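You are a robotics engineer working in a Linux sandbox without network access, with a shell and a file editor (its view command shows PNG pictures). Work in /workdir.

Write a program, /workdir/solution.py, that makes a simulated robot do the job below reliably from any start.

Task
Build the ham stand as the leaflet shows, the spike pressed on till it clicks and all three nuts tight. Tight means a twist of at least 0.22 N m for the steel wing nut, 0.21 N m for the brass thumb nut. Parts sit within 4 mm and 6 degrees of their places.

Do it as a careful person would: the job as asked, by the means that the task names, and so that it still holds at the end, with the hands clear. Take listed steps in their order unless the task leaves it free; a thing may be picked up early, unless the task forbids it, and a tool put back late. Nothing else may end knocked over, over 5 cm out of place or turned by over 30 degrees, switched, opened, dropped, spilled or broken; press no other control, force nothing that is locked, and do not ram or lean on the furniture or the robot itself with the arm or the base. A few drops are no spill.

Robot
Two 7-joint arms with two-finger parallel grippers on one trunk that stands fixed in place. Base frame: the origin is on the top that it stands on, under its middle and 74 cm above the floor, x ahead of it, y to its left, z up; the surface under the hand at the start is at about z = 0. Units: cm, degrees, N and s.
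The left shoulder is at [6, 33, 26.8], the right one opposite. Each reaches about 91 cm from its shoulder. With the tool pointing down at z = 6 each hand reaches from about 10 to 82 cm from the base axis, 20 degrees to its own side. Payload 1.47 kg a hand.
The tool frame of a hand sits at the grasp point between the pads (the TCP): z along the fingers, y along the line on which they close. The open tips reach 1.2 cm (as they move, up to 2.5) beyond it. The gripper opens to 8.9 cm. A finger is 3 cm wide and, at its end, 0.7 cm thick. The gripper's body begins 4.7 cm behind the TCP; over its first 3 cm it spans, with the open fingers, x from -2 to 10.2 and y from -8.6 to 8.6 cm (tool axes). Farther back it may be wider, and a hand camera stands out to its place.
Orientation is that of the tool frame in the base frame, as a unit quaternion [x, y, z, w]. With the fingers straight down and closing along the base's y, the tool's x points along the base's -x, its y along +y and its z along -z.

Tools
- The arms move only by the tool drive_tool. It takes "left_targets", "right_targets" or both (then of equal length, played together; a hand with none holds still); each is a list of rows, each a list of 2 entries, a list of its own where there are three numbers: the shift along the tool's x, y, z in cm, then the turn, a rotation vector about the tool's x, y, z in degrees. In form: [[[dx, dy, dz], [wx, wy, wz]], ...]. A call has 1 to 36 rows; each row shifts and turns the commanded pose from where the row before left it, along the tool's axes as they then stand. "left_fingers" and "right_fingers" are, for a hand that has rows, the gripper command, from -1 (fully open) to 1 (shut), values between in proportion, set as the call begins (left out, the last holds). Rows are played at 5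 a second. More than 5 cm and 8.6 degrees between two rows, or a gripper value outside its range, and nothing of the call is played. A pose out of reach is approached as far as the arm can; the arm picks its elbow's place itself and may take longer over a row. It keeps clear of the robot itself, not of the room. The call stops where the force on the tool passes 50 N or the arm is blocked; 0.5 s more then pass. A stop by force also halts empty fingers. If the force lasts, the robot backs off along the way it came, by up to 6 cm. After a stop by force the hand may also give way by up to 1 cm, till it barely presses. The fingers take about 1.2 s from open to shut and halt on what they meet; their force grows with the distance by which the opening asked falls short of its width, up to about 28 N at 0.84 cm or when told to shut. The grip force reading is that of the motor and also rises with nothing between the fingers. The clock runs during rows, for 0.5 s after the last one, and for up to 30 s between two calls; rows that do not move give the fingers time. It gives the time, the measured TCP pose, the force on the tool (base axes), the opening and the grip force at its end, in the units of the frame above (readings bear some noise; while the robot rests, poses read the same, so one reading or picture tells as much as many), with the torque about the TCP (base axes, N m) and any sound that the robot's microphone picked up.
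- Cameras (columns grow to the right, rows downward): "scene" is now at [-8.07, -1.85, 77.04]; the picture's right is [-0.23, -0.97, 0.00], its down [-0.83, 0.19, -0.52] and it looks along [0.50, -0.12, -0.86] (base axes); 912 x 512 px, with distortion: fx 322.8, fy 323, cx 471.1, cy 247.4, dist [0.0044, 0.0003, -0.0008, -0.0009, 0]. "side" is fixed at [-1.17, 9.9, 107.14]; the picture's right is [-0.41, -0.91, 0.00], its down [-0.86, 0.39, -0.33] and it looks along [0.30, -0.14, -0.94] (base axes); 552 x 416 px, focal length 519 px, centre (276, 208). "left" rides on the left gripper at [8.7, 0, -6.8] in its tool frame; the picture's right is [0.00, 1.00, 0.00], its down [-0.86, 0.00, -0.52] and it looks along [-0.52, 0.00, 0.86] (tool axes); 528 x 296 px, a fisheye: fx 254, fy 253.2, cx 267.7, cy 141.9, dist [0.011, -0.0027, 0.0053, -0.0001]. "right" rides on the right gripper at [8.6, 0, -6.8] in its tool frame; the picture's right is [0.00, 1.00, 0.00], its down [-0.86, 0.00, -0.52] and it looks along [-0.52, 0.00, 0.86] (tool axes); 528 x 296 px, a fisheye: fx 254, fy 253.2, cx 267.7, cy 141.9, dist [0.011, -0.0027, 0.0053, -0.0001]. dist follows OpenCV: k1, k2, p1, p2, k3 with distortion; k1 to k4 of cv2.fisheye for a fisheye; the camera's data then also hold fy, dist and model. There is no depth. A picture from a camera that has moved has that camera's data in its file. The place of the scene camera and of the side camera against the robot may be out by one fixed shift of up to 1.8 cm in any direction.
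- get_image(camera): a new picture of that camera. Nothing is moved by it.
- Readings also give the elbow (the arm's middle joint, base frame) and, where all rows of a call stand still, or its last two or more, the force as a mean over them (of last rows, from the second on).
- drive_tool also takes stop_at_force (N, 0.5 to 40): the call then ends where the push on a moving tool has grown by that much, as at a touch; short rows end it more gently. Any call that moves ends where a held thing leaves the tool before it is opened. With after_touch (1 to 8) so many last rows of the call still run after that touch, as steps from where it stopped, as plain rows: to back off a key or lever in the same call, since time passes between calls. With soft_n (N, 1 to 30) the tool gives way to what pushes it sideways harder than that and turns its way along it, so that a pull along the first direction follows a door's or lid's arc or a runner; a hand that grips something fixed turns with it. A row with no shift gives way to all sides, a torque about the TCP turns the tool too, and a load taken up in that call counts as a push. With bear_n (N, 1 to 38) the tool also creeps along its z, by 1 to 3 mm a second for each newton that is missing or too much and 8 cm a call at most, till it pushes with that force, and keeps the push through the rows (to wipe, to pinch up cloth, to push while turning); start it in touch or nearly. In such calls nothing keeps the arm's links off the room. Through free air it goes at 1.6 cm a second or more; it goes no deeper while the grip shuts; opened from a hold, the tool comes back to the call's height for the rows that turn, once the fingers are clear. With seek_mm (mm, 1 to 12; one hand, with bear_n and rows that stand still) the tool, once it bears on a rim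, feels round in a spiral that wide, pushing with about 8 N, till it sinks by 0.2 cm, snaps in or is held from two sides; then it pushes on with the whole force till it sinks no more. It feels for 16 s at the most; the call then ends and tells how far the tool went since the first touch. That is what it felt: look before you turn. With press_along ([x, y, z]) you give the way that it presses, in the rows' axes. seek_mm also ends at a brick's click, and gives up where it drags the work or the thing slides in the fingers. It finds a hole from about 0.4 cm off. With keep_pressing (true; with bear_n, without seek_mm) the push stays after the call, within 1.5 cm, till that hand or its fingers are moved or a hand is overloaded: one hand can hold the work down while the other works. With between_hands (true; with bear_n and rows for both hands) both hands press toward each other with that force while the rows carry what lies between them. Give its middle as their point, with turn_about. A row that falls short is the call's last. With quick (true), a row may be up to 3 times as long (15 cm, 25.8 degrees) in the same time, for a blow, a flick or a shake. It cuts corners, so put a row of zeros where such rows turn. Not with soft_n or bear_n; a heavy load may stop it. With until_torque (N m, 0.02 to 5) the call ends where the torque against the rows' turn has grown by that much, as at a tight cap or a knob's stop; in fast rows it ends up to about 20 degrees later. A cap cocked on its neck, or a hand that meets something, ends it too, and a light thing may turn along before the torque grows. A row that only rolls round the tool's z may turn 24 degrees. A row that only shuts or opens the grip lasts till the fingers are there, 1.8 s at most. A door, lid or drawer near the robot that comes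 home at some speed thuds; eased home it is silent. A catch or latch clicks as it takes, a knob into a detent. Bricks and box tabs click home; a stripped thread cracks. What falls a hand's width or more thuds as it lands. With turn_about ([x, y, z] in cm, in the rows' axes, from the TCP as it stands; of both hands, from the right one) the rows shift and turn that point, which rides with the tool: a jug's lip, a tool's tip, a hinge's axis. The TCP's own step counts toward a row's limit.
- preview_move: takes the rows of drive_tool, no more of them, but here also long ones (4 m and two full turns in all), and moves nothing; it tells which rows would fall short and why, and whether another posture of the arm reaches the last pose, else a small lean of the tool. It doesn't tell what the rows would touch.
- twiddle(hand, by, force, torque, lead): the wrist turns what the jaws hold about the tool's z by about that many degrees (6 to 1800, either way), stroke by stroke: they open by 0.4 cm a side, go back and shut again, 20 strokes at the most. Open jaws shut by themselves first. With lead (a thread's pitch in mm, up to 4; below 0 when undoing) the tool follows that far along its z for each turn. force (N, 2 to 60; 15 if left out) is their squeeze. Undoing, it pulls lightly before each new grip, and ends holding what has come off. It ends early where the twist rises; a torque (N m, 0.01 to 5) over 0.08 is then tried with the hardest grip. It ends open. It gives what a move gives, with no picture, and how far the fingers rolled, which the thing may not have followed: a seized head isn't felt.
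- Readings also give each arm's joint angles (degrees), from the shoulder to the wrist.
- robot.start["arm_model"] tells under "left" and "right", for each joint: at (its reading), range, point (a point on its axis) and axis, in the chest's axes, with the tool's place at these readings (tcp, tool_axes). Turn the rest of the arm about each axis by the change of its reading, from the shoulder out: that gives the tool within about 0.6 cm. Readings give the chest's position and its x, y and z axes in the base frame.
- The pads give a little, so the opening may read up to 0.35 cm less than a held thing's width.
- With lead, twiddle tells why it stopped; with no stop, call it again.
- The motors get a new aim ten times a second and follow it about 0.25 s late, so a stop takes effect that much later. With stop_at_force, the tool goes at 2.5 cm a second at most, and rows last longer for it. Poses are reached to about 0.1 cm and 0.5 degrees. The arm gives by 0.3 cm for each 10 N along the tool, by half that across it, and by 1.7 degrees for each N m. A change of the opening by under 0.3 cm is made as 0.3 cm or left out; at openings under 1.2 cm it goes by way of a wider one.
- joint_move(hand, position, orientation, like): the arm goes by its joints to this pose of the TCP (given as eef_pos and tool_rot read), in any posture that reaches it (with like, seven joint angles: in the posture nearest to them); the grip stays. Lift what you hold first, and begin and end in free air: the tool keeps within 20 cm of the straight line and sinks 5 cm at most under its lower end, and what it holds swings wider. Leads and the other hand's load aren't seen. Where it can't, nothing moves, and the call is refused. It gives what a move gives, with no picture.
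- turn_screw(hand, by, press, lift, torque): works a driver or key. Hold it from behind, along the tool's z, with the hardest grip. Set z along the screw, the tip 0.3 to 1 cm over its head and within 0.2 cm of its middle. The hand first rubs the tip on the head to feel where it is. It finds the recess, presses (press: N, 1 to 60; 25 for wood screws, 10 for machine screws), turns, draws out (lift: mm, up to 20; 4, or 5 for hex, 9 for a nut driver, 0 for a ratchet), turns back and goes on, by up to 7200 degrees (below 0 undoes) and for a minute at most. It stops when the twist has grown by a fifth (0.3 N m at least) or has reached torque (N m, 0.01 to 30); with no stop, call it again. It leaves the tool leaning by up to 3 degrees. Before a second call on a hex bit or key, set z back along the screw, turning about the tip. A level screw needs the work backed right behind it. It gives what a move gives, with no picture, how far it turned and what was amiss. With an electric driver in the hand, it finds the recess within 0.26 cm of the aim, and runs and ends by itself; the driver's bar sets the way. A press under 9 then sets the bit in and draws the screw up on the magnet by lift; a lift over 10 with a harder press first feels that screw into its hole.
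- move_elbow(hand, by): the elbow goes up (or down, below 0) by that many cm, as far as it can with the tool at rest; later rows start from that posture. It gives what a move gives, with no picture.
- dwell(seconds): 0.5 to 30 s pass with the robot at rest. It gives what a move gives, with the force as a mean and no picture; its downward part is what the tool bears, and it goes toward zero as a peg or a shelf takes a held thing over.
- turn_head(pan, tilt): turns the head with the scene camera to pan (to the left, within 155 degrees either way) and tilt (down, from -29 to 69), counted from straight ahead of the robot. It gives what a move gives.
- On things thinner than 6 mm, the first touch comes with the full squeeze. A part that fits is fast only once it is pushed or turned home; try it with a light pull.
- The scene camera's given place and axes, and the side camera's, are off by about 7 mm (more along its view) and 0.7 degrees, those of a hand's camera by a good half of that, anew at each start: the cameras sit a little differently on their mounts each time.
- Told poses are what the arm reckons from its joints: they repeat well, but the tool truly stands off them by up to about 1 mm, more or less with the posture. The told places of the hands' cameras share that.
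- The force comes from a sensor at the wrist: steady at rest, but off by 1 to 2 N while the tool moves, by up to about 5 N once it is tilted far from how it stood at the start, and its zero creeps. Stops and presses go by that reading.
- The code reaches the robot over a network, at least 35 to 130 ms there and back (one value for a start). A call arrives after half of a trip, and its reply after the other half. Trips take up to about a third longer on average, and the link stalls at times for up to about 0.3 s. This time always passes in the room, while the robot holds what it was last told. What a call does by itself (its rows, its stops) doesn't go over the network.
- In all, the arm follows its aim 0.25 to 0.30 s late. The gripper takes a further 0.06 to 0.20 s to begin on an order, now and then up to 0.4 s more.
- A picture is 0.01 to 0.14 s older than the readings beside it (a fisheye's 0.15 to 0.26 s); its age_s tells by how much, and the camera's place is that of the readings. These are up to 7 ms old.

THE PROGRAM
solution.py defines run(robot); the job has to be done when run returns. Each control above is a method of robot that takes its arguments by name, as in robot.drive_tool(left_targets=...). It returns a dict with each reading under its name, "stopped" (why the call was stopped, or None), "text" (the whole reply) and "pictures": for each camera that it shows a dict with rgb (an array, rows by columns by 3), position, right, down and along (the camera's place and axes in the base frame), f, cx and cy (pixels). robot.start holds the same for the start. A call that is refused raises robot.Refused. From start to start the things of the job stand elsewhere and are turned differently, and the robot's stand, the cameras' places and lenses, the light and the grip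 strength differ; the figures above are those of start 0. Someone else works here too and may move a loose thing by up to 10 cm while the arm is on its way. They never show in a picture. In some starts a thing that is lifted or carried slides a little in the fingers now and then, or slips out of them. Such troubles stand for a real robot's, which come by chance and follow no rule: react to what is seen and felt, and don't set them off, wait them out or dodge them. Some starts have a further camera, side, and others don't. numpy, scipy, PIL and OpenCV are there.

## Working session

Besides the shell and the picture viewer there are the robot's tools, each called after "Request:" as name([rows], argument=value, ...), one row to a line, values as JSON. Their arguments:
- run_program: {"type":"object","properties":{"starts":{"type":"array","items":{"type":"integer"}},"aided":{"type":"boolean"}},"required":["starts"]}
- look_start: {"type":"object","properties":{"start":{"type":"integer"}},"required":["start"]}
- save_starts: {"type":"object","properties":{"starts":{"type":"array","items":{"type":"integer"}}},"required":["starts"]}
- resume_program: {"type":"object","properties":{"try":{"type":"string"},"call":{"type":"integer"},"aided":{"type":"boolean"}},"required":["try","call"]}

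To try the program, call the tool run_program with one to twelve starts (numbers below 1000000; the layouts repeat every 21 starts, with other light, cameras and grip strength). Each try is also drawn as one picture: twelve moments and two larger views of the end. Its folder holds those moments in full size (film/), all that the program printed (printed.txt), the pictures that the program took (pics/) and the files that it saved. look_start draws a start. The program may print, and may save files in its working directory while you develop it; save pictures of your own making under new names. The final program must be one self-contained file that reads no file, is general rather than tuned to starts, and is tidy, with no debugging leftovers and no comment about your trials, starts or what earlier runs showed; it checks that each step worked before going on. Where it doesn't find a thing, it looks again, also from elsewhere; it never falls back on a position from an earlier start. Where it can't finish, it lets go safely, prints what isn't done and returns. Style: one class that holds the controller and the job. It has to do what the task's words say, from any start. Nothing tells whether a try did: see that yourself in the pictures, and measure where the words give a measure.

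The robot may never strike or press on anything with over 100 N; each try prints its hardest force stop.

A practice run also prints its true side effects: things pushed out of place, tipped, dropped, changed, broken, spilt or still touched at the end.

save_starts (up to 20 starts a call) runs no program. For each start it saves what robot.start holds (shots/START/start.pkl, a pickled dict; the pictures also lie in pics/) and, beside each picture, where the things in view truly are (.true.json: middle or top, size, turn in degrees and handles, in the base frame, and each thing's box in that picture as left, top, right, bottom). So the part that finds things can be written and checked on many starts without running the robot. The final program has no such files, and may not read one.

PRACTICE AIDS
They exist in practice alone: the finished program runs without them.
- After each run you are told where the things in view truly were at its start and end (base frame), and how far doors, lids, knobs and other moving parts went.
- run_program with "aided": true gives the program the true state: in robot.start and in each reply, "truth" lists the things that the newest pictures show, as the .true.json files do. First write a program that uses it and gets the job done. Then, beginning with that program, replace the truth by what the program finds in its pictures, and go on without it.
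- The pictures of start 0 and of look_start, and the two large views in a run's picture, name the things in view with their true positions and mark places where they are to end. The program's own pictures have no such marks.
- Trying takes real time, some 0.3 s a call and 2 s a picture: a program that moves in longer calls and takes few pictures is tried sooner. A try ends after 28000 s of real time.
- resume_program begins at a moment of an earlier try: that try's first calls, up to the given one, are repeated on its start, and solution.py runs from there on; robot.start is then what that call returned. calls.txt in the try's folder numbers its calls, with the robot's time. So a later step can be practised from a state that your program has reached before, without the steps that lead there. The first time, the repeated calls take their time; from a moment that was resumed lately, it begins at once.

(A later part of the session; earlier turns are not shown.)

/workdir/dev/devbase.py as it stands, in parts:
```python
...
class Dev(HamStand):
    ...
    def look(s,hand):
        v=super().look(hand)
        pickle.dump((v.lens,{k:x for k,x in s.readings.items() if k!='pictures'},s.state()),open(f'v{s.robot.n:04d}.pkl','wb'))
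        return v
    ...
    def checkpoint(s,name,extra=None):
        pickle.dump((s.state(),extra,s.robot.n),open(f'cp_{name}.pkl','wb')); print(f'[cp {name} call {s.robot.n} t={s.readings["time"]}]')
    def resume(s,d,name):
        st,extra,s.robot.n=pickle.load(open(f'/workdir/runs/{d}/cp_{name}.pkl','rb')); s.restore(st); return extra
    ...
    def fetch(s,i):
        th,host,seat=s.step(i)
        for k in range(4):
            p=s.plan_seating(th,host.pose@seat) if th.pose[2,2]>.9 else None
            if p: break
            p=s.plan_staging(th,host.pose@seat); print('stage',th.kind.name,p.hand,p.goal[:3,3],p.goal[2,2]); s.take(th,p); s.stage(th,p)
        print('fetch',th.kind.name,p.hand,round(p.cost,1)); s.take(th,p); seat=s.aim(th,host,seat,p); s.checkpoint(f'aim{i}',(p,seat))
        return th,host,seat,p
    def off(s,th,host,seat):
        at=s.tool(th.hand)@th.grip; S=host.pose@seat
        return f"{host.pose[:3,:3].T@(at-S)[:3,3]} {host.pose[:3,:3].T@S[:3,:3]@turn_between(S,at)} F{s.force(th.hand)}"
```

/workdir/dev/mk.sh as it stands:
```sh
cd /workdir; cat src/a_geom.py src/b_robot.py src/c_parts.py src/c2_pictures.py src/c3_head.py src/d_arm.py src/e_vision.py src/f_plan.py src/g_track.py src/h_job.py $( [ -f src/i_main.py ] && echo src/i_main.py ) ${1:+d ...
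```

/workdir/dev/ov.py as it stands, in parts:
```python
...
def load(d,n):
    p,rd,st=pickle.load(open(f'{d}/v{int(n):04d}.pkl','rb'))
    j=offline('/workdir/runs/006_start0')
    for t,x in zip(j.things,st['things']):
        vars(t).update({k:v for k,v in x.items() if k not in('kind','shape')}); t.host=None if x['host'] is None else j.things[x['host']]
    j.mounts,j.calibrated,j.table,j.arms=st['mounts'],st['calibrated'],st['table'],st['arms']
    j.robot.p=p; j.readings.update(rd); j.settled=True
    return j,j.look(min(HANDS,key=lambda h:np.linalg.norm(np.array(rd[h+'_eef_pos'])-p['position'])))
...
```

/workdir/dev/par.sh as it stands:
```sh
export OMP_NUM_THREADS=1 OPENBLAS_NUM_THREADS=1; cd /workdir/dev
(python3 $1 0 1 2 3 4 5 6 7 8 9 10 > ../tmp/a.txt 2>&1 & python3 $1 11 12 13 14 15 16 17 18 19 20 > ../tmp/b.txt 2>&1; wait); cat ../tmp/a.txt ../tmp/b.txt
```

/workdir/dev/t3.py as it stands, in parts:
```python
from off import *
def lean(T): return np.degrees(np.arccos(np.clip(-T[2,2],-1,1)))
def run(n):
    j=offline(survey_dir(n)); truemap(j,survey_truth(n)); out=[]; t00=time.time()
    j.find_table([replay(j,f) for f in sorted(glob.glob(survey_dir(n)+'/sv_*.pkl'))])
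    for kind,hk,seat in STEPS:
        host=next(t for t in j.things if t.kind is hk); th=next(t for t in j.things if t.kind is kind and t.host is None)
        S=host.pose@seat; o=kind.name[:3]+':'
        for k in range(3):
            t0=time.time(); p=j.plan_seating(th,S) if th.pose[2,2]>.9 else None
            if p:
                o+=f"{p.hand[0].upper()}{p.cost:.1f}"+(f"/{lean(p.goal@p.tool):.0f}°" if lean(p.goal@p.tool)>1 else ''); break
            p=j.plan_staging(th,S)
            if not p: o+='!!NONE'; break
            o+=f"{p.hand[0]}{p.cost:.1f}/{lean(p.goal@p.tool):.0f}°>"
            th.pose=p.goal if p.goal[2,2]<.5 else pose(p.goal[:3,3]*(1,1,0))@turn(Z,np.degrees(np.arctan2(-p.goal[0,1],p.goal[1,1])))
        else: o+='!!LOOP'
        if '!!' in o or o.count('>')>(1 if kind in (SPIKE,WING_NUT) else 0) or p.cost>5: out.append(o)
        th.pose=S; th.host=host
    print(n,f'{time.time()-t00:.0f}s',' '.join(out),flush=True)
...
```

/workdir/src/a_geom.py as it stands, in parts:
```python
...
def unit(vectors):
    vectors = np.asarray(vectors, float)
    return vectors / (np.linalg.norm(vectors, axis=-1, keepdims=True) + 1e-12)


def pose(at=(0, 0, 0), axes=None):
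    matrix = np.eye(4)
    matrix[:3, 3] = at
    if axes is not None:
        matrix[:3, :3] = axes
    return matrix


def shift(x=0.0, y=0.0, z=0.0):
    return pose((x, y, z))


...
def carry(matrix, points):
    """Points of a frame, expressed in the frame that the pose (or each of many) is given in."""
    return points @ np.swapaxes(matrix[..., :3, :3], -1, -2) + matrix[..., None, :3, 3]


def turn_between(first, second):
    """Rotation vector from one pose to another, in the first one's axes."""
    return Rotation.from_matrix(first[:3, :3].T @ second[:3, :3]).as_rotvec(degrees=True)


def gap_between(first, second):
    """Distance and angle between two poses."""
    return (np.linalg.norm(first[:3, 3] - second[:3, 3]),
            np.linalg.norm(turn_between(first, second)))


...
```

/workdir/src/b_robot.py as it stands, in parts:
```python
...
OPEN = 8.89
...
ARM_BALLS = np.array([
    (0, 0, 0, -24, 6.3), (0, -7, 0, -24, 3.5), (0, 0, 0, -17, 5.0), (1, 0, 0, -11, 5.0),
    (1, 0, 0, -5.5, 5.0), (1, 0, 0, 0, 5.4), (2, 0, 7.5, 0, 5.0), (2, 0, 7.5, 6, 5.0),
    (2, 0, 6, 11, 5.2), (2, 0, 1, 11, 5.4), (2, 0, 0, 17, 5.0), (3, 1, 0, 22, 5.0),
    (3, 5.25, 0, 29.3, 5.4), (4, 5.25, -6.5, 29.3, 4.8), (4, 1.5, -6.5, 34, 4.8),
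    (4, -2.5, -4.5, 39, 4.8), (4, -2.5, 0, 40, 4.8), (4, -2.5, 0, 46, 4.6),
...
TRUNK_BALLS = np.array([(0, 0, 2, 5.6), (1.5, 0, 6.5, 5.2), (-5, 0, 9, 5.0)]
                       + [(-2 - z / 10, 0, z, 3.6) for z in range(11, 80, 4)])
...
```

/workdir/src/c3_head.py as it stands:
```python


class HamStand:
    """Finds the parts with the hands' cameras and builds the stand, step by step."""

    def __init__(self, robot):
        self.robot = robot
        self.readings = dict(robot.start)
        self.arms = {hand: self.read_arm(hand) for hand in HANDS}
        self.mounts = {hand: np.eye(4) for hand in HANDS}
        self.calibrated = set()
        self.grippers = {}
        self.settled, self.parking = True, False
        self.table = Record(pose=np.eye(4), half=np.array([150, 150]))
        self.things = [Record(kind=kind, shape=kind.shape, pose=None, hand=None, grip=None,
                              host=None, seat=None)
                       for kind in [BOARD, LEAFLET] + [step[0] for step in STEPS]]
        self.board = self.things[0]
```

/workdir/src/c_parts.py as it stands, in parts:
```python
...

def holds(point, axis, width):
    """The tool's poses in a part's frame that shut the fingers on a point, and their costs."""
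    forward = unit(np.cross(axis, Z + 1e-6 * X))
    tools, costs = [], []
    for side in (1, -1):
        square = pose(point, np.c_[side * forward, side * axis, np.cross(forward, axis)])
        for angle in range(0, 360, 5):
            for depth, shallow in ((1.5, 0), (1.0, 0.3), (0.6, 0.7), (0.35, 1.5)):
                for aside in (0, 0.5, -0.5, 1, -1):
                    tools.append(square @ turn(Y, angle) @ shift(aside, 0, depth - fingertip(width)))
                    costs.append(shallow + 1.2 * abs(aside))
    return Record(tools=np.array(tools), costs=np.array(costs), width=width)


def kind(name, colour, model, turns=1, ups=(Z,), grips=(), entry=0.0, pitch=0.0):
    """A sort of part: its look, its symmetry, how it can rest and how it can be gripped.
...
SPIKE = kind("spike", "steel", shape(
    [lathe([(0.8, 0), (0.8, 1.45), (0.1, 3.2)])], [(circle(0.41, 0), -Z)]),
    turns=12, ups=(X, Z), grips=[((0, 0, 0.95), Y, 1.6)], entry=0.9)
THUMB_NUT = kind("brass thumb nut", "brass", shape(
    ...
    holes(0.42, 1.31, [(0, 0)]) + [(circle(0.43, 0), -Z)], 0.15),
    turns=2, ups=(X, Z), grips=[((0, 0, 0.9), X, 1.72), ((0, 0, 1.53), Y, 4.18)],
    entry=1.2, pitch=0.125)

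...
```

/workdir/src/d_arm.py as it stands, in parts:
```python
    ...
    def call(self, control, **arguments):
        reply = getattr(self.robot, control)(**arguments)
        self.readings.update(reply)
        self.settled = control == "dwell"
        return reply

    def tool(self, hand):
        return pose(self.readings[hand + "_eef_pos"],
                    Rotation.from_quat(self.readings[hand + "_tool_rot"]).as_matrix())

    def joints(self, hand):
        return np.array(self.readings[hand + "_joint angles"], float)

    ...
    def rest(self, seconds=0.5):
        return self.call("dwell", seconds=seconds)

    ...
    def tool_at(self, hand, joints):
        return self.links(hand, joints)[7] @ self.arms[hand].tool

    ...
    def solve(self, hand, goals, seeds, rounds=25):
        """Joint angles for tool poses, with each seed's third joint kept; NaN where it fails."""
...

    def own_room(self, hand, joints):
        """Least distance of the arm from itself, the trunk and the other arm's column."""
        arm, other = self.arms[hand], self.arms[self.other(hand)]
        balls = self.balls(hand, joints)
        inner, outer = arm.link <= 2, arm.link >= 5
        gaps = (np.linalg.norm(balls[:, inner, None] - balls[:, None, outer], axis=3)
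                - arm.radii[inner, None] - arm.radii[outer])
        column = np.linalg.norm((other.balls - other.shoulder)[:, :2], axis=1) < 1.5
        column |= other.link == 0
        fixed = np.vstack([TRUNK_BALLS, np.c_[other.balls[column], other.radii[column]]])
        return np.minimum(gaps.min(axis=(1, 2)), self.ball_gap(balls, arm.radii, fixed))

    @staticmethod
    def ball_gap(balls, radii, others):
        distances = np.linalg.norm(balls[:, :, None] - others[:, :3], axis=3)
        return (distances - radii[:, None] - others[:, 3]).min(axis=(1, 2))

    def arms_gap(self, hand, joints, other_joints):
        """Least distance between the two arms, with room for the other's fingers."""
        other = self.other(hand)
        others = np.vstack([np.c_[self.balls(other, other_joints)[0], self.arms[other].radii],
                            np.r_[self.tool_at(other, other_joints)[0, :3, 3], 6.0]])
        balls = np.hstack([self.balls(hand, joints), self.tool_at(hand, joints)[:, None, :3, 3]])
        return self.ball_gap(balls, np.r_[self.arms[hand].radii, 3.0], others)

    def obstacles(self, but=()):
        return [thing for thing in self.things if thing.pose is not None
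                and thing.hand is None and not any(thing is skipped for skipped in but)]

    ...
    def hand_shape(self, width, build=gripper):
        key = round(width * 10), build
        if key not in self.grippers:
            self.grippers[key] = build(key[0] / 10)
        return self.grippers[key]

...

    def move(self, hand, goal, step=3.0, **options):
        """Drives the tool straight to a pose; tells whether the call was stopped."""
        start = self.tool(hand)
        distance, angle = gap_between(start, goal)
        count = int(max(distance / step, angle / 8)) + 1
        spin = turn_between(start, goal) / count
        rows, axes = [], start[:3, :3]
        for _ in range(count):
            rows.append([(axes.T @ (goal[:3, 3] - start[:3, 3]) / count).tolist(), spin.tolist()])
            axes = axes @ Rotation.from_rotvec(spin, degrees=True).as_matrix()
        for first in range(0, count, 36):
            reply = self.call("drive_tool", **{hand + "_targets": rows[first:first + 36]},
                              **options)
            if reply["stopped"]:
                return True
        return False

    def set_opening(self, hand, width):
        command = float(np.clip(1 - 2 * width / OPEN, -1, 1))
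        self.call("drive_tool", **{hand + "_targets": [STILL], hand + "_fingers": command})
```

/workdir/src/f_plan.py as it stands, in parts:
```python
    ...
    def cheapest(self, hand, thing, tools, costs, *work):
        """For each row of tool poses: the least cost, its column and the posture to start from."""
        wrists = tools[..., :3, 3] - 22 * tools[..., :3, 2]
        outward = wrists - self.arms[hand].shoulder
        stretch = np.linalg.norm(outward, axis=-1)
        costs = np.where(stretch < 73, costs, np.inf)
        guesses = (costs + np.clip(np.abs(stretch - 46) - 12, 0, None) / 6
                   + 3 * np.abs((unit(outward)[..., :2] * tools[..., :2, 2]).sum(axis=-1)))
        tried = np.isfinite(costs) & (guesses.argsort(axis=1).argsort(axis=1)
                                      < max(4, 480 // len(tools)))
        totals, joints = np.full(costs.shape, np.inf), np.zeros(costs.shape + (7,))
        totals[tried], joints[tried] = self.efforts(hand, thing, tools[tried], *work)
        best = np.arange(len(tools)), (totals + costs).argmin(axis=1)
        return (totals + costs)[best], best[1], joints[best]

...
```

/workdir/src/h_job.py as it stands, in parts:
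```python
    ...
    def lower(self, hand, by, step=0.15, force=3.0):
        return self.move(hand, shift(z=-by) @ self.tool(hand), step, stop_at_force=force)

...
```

View /workdir/tmp/m.png

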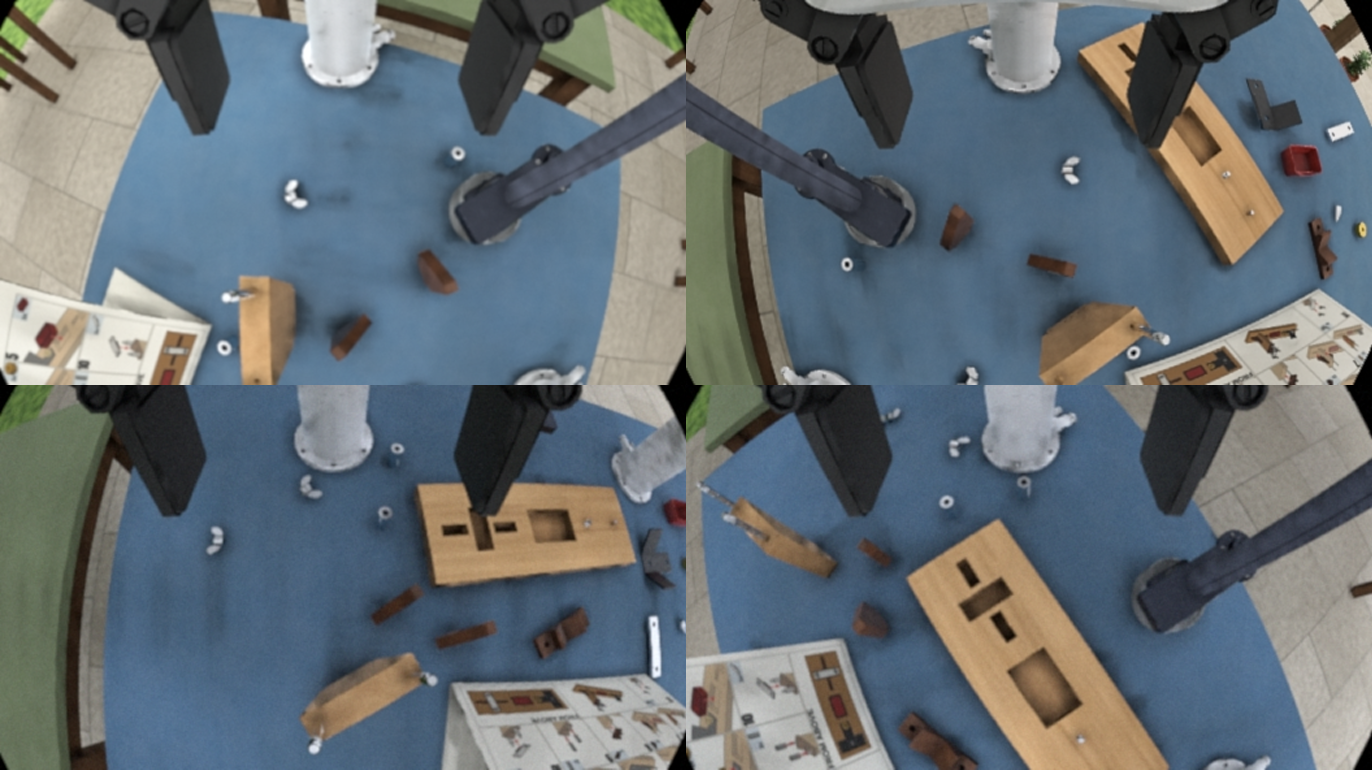

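```bash
cd /workdir; python3 - <<'E'
s=open('/workdir/src/d_arm.py').read()
a=s.index("    def own_room(self"); b=s.index("    @staticmethod\n    def ball_gap")
s=s[:a]+'''    def own_room(self, hand, joints):
        """Least distance of the arm from itself, the trunk and the other arm's column."""
        arm, other = self.arms[hand], self.arms[self.other(hand)]
        balls = self.balls(hand, joints)
        inner, outer, links = arm.link <= 2, arm.link >= 5, slice(len(ARM_BALLS) + 1)
        gaps = (np.linalg.norm(balls[:, inner, None] - balls[:, None, outer], axis=3)
                - arm.radii[inner, None] - arm.radii[outer])
        column = np.linalg.norm((other.balls - other.shoulder)[:, :2], axis=1) < 1.5
        fixed = np.vstack([TRUNK_BALLS[2:], np.c_[other.balls[column], other.radii[column]]])
        return np.min([gaps.min(axis=(1, 2)), self.pillar_room(self.tool_at(hand, joints)),
                       self.ball_gap(balls[:, links], arm.radii[links], fixed)], axis=0)

    def pillar_room(self, tools):
        """How far the gripper, open or shut, keeps from the feet and columns of the robot."""
        outline = np.vstack([self.hand_shape(OPEN).probes[::2], self.hand_shape(OPEN).corners,
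                             self.hand_shape(1.8, fingers).corners])
        pillars = [(0, 0, 0, 4.2, 5), (-2, 0, -0.1, 3.4, 80)]
        for x, y, _ in (arm.shoulder for arm in self.arms.values()):
            pillars += [(x + 1.3, y, 0, 5.4, 6), (x, y, 0, 5.2, 30)]
        room = np.full(len(tools), 8.0)
        for x, y, slant, radius, top in pillars:
            near = np.linalg.norm(tools[:, :2, 3] - (x, y), axis=1) < 28
            xs, ys, zs = np.moveaxis(carry(tools[near], outline), 2, 0)
            gaps = np.maximum(np.hypot(xs - x - slant * zs, ys - y) - radius, zs - top - 1)
            room[near] = np.minimum(room[near], gaps.min(axis=1))
        return room

'''+s[b:]
a=s.index("    def move(self, hand, goal"); b=s.index("    def set_opening")
s=s[:a]+'''    def rows(self, hand, goal, step):
        """The rows that drive the tool straight to a pose."""
        start = self.tool(hand)
        distance, angle = gap_between(start, goal)
        count = int(max(distance / step, angle / 8)) + 1
        spin = turn_between(start, goal) / count
        rows, axes = [], start[:3, :3]
        for _ in range(count):
            rows.append([(axes.T @ (goal[:3, 3] - start[:3, 3]) / count).tolist(), spin.tolist()])
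            axes = axes @ Rotation.from_rotvec(spin, degrees=True).as_matrix()
        return rows

    def can_move(self, hand, goal):
        """Asks the robot whether it can drive straight to a pose; if not, the pose is barred."""
        reply = self.robot.preview_move(**{hand + "_targets": self.rows(hand, goal, 2.0)})
        if "fall short" in reply["text"]:
            self.barred.append((hand, goal))
            print("  barred", reply["text"])
        return "fall short" not in reply["text"]

    def move(self, hand, goal, step=3.0, **options):
        """Drives the tool straight to a pose; tells whether the call was stopped."""
        rows = self.rows(hand, goal, step)
        for first in range(0, len(rows), 36):
            reply = self.call("drive_tool", **{hand + "_targets": rows[first:first + 36]},
                              **options)
            if reply["stopped"]:
                return True
        return False

'''+s[b:]
open('/workdir/src/d_arm.py','w').write(s)
s=open('/workdir/src/c3_head.py').read()
s=s.replace("        self.grippers = {}\n","        self.grippers, self.barred = {}, []\n")
open('/workdir/src/c3_head.py','w').write(s)
s=open('/workdir/src/f_plan.py').read()
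s=s.replace('''        costs = np.where(stretch < 73, costs, np.inf)
''','''        costs = np.where(stretch < 73, costs, np.inf)
        for side, barred in self.barred:
            unlike = np.linalg.norm((tools - barred) * (7, 7, 7, 0.3), axis=(-1, -2))
            costs[(unlike < 2) & (side == hand)] = np.inf
''')
open('/workdir/src/f_plan.py','w').write(s)
s=open('/workdir/dev/t3.py').read()
s=s.replace("or p.cost>5:","or p.cost>6 or any(float(x)>12 for x in re.findall(r'[lr](\\d+\\.\\d)',o)):").replace("from off import *","from off import *\nimport re")
open('/workdir/dev/t3.py','w').write(s)
E
time bash dev/par.sh t3.py
```

```text
0 19s win:r6.0/15°>r7.5/70°>R0.8 win:!!NONE
1 26s bra:l1.9/15°>L2.1 win:!!NONE
2 17s 
3 48s win:r13.1/40°>r7.5/55°>R0.7
4 19s bra:R7.6
5 26s bra:r3.4/15°>R3.0 win:l12.1/65°>R1.9 win:r14.3/65°>R0.7
6 26s bra:R6.1/35°
7 26s 
8 28s bra:l3.2/20°>L0.3 bra:L11.7/30°
9 21s 
10 56s bra:L6.9/10°
11 26s spi:!!NONE sad:r3.0/0°>R0.7 win:l12.6/55°>L1.2 win:r15.1/70°>R0.7
12 31s 
13 16s 
14 21s dri:R6.5/30°
15 26s 
16 17s win:l14.4/25°>L0.7
17 37s 
18 18s 
19 33s bra:r4.0/5°>L0.3 bra:R6.3/50° win:r16.1/65°>R1.5
20 23s 
real	5m12.975s
user	9m13.334s
sys	0m1.896s
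```

```bash
cd /workdir; python3 - <<'E'
s=open('/workdir/src/c_parts.py').read()
s=s.replace('def holds(point, axis, width):','def holds(point, axis, width, cost=0.0):').replace("costs.append(shallow + 1.2 * abs(aside))","costs.append(cost + shallow + 1.2 * abs(aside))")
s=s.replace("    forward = unit(np.cross(axis, Z + 1e-6 * X))\n","    axis = unit(axis)\n    forward = unit(np.cross(axis, Z + 1e-6 * Y))\n")
s=s.replace("turns=12, ups=(X, Z), grips=[((0, 0, 0.95), Y, 1.6)], entry=0.9)","""turns=12, ups=(X, Z), entry=0.9,
    grips=[((0, 0, 0.95), Y, 1.6), ((0, 0, 1.6), Z, 3.2, 3), ((0, -0.33, 1.6), (0, 1, 1.73), 3.24, 5)]
    + [((0, 0.33, 1.6), (0, -1, 1.73), 3.24, 5)])""")
s=s.replace("(0.1, 3.2)","(0.14, 3.2)")
s=s.replace("""grips=[((0, 0, 0.9), X, 1.72), ((0, 0, 1.53), Y, 4.18)],
    entry=1.2, pitch=0.125)""","""entry=1.2, pitch=0.125,
    grips=[((0, 0, 0.9), X, 1.72), ((0, 0, 1.53), Y, 4.18), ((0, 0, 1.2), Z, 2.39, 3)]
    + [((0, side * 0.4, 1.3), (0, side, 1), 3.64, 4) for side in (1, -1)])""")
open('/workdir/src/c_parts.py','w').write(s)
s=open('/workdir/dev/t3.py').read()
s=s.replace("""o+=f"{p.hand[0]}{p.cost:.1f}/""","""o+=f"{p.hand[0]}{p.cost:.1f}w{p.width}/""")
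open('/workdir/dev/t3.py','w').write(s)
E
cd dev; export OMP_NUM_THREADS=1 OPENBLAS_NUM_THREADS=1; (python3 t3.py 0 1 & python3 -m cProfile -s tottime t3.py 11 | head -25; wait)
```

```text
0 25s win:r6.0w4.18/15°>r7.5w4.18/70°>R0.8 win:r11.8w2.39/45°>r7.9w4.18/25°>R0.7
11 34s spi:l8.7w3.2/0°>l8.1w1.6/65°>L2.3 sad:r3.0w3.4/0°>R0.7 win:l12.6w4.18/55°>L1.2 win:r15.1w4.18/70°>R0.7
         18903025 function calls (18888008 primitive calls) in 35.874 seconds

   Ordered by: internal time

   ncalls  tottime  percall  cumtime  percall filename:lineno(function)
  1043413    6.998    0.000    6.998    0.000 {method 'reduce' of 'numpy.ufunc' objects}
     4018    3.288    0.001   12.696    0.003 <string>:618(room)
    29485    3.249    0.000    3.841    0.000 <string>:500(links)
   126474    2.724    0.000    2.889    0.000 <string>:44(carry)
     2507    2.181    0.001   10.679    0.004 <string>:520(solve)
   472399    1.800    0.000    3.870    0.000 <string>:111(depth_in)
    19935    1.205    0.000    1.360    0.000 _linalg.py:1689(svd)
    46263    0.981    0.000    0.981    0.000 {built-in method numpy._core._multiarray_umath.c_einsum}
    69395    0.733    0.000    1.019    0.000 _index_tricks_impl.py:344(__getitem__)
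   188506    0.726    0.000    2.470    0.000 _linalg.py:2623(norm)
     4262    0.714    0.000    1.812    0.000 <string>:588(ball_gap)
     2131    0.653    0.000    3.145    0.001 <string>:605(arm_room)
     2131    0.480    0.000    1.034    0.000 <string>:573(pillar_room)
    85609    0.460    0.000    0.938    0.000 _linalg.py:557(inv)
    20048    0.440    0.000    1.056    0.000 numeric.py:1556(cross)
    19935    0.371    0.000    0.713    0.000 numeric.py:2373(isclose)
    86951    0.347    0.000    0.347    0.000 {method 'nonzero' of 'numpy.ndarray' objects}
    19925    0.307    0.000    0.478    0.000 _linalg.py:382(solve)
    55161    0.305    0.000    0.798    0.000 <string>:30(turn)
1 32s bra:l1.9w3.06/15°>L2.1 win:r12.9w2.39/25°>l8.9w4.18/55°>R0.7
```

```bash
cd /workdir; cat > dev/x1.py <<'E'
def show(r): return [l for l in r['text'].split('\n') if not l.startswith(('left','right','chest','head'))]
def run(robot):
    j=Dev(robot); j.resume('013_start4','done1')
    th,host,seat,p=j.fetch(2); h=p.hand
    st=j.lower(h,th.kind.entry+.9); j.rest(); print(' lowered',st,j.off(th,host,seat)); j.look(h); j.checkpoint('low2',(p,seat))
    for k in range(3):
        r=j.call('twiddle',hand=h,by=720,lead=1.25,torque=0.3); print(j.off(th,host,seat),show(r)); j.look(h)
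E
bash dev/mk.sh x1.py
```

```text
(no output)
```

Request:
resume_program(try="013_start4", call=136, aided=true)

```text
start 4: the program ran to its end; ended at 224 s after 38 calls; force stops 0; side effects: ham board is still touched; picture: runs/018_start4/film.png
truly, at the start (base frame, cm): ham stand board middle [26.0, 1.4, 2.2], turned -90.0 degrees; wooden upright middle [43.5, -28.7, 12.2], turned -5.0 degrees; dark brace middle [28.5, -31.0, 4.6], turned -129.0 degrees; steel spacer middle [48.2, -20.3, 2.2], turned -51.0 degrees; dark brace middle [31.6, -38.6, 4.6], turned -108.0 degrees; steel spacer middle [40.1, 1.1, 2.2], turned -3.0 degrees; hoof saddle middle [44.0, 11.6, 1.5], turned 11.0 degrees; clamp bar middle [44.5, 46.5, 0.8], turned -57.0 degrees; red drip cup middle [49.4, 28.4, 1.7], turned -169.0 degrees; black cradle middle [32.8, 32.0, 2.3], turned 95.0 degrees; steel wing nut middle [40.2, -10.0, 0.9], turned -148.0 degrees; steel wing nut middle [14.4, 1.9, 0.9], turned 59.0 degrees; brass thumb nut middle [16.1, 25.7, 0.9], turned 1.0 degrees; blunt spike middle [28.8, 45.7, 0.8], turned -130.0 degrees; leaflet middle [63.4, -3.1, 13.3], turned -88.0 degrees
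truly, at the end (base frame, cm): ham stand board middle [26.0, 1.4, 2.2], turned -90.0 degrees; wooden upright middle [43.5, -28.7, 12.2], turned -5.0 degrees; dark brace middle [28.5, -31.0, 4.6], turned -129.0 degrees; steel spacer middle [48.2, -20.3, 2.2], turned -51.0 degrees; dark brace middle [31.6, -38.6, 4.6], turned -108.0 degrees; steel spacer middle [40.1, 1.1, 2.2], turned -3.0 degrees; hoof saddle middle [44.0, 11.6, 1.5], turned 11.0 degrees; clamp bar middle [44.5, 46.5, 0.8], turned -57.0 degrees; red drip cup middle [49.4, 28.4, 1.7], turned -169.0 degrees; black cradle middle [26.0, 14.6, 5.4], turned -90.0 degrees; steel wing nut middle [40.2, -10.0, 0.9], turned -148.0 degrees; steel wing nut middle [14.4, 1.9, 0.9], turned 59.0 degrees; brass thumb nut middle [16.1, 25.7, 0.9], turned 1.0 degrees; blunt spike middle [25.9, 17.9, 5.1], turned 152.0 degrees; leaflet middle [63.4, -3.1, 13.3], turned -88.0 degrees
fetch brass thumb nut right 7.6
  confirm brass thumb nut 0.92 0.64 1.00 [-0.02  0.02 -0.02] [-0.01 -0.    0.29]
  confirm brass thumb nut 0.99 0.71 1.00 [-0.   -0.03 -0.02] [ 0.02  0.01 -0.14]
  gripped 0.0 3.06 15.3 [ 0.3 -0.3  0.1]
  held brass thumb nut 0.17 0.00 0.10 [-0.04  0.   -0.  ] [-0.   -0.03  0.01]
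  confirm board 1.00 0.96 0.76 [ 0.03 -0.06  0.02] [ 0.02 -0.14  0.07]
  held brass thumb nut 0.15 0.00 0.15 [0.2  0.01 0.01] [ 0.   -0.03 -0.  ]
  confirm board 1.00 0.96 0.66 [-0.02 -0.01  0.02] [-0.03 -0.02 -0.02]
  held brass thumb nut 0.23 0.00 0.11 [-0.09  0.   -0.01] [ 0.  0. -0.]
  aimed [-0.04 -0.    0.03] [0.03 0.02 0.11]
[cp aim2 call 162 t=209.7]
 lowered True [-0.03 -0.01  0.2 ] [ 0.    0.04 -0.11] F[0.1 0.2 0.2]
[cp low2 call 165 t=213.6]
[-0.03 -0.01  0.2 ] [ 0.    0.04 -0.11] F[-0.1  0.   0.1] ['time: 215.8', 'fingers rolled: 0.0', 'strokes: 0', 'stopped: the jaws are shut, and hold nothing']
[-0.03 -0.01  0.2 ] [ 0.    0.04 -0.11] F[-0.1  0.   0.3] ['time: 219.0', 'fingers rolled: 0.0', 'strokes: 0', 'stopped: the jaws are shut, and hold nothing']
[-0.03 -0.01  0.2 ] [ 0.    0.04 -0.11] F[0.1 0.2 0.2] ['time: 222.4', 'fingers rolled: 0.0', 'strokes: 0', 'stopped: the jaws are shut, and hold nothing']
```

```bash
cd /workdir/runs/018_start4; grep -v "dwell\|get_image" log.txt | sed -n '6,10p' | cut -c1-520; cd ../../dev; cat > t5.py <<'E'
from ov import *
j,v=load('/workdir/runs/018_start4',148)
print(j.joints('right'),j.joints('left'))
T=j.tool('right'); print(T)
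for dz in (0,1,2,3):
    G=shift(z=-dz)@T; q=j.solve('right',G[None],j.joints('right')[None]); print(dz,j.pillar_room(G[None]),j.own_room('right',q),j.arms_gap('right',q,j.joints('left')))
    B=j.balls('right',q)[0]; O=j.balls('left',j.joints('left'))[0]; r=j.arms['right'].radii
    g=np.linalg.norm(B[:,None]-O,axis=2)-r[:,None]-r; a,b=np.unravel_index(g.argmin(),g.shape); print('  ',g.min(),a,j.arms['right'].link[a],B[a],b,O[b])
    print('   trunk',[(int(k),round(float((np.linalg.norm(B[k]-TRUNK_BALLS[:,:3],axis=1)-TRUNK_BALLS[:,3]).min()-r[k]),1)) for k in range(10,26)])
E
python3 t5.py
```

```text
142 t=188.8 joint_move {'hand': 'right', 'position': [16.05, 25.69, 15.17], 'orientation': [0.7, 0.71, -0.0, 0.0], 'like': [80.3, 28.0, 0.0, 91.9, 0.0, 60.1, -10.8]} -> [16.15, 25.66, 15.2] [-0.1, -0.3, 0.3] [0.03, -0.03, -0.02] 4.63 []
143 t=190.5 joint_move {'hand': 'right', 'position': [16.1, 25.7, 10.16], 'orientation': [0.7, 0.71, -0.0, -0.0], 'like': [80.25, 31.61, 0.0, 94.93, 0.0, 53.46, -10.76]} -> [16.1, 25.69, 10.15] [-0.2, 0.0, -0.1] [0.0, -0.03, 0.0] 4.63 []
146 t=192.8 drive_tool {'right_targets': '2x[[0.01, -0.0, 2.01], [-0.12, -0.05, -0.16]]'} -> [16.07, 25.72, 6.12] [0.1, -0.2, 0.1] [0.03, 0.0, -0.01] 4.63 ["right joints allow a turn about the tool's z of: [10.0, 0.0]"]
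149 t=195.3 drive_tool {'right_targets': '6x[[0.0, -0.0, 0.5], [0.06, -0.03, 0.05]]', 'stop_at_force': 6} -> [16.08, 25.68, 4.53] [0.3, -0.2, 0.3] [0.02, 0.05, -0.01] 4.63 ["right hand out of reach, approached as far as the arm can: row 4 (row 4: the arm would meet the robot's body; short by 0.4 cm and 0.0 degrees)", "right joints allow a turn about the tool's z of: [0.0, -10.0]"]
150 t=197.1 drive_tool {'right_targets': '1x[[0, 0, 0], [0, 0, 0]]', 'right_fingers': 1.0} -> [16.11, 25.7, 4.53] [0.3, -0.3, 0.1] [0.04, 0.04, -0.01] 0.0 ["right joints allow a turn about the tool's z of: [10.0, -10.0]"]
[78.3 35.1  2.4 96.7 -2.2 48.1 -9.7] [ 51.6   9.3 -95.9  95.2  -0.7  95.  -89.3]
[[-0.03  1.    0.01 16.07]
 [ 1.    0.03  0.   25.68]
 [ 0.    0.01 -1.    6.11]
 [ 0.    0.    0.    1.  ]]
0 [1.09] [1.09] [2.02]
   2.0233947565685266 27 7 [14.01 25.6  16.6 ] 3 [ 6.02 33.   15.8 ]
   trunk [(10, 18.7), (11, 16.3), (12, 11.8), (13, 18.3), (14, 16.9), (15, 14.8), (16, 10.5), (17, 11.6), (18, 13.9), (19, 19.6), (20, 22.9), (21, 23.8), (22, 18.7), (23, 23.1), (24, 24.7), (25, 22.9)]
1 [1.05] [1.05] [2.]
   1.9960633005398805 27 7 [14.01 25.6  15.6 ] 3 [ 6.02 33.   15.8 ]
   trunk [(10, 18.5), (11, 16.1), (12, 11.6), (13, 18.2), (14, 16.8), (15, 14.8), (16, 10.5), (17, 11.6), (18, 13.9), (19, 19.7), (20, 22.8), (21, 23.7), (22, 18.6), (23, 23.0), (24, 24.3), (25, 22.4)]
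2 [1.05] [1.05] [2.06]
   2.0602383710924848 27 7 [14.01 25.6  14.6 ] 3 [ 6.02 33.   15.8 ]
   trunk [(10, 18.3), (11, 15.9), (12, 11.5), (13, 18.1), (14, 16.7), (15, 14.8), (16, 10.5), (17, 11.6), (18, 13.9), (19, 19.6), (20, 22.9), (21, 23.6), (22, 18.5), (23, 22.9), (24, 23.8), (25, 22.0)]
3 [0.79] [0.79] [2.18]
   2.182429698697173 29 7 [13.43 25.59  9.6 ] 2 [ 6.02 33.    9.8 ]
   trunk [(10, 18.1), (11, 15.7), (12, 11.3), (13, 17.9), (14, 16.6), (15, 14.8), (16, 10.5), (17, 11.7), (18, 13.9), (19, 19.6), (20, 22.8), (21, 23.6), (22, 18.5), (23, 22.9), (24, 23.4), (25, 21.7)]
```

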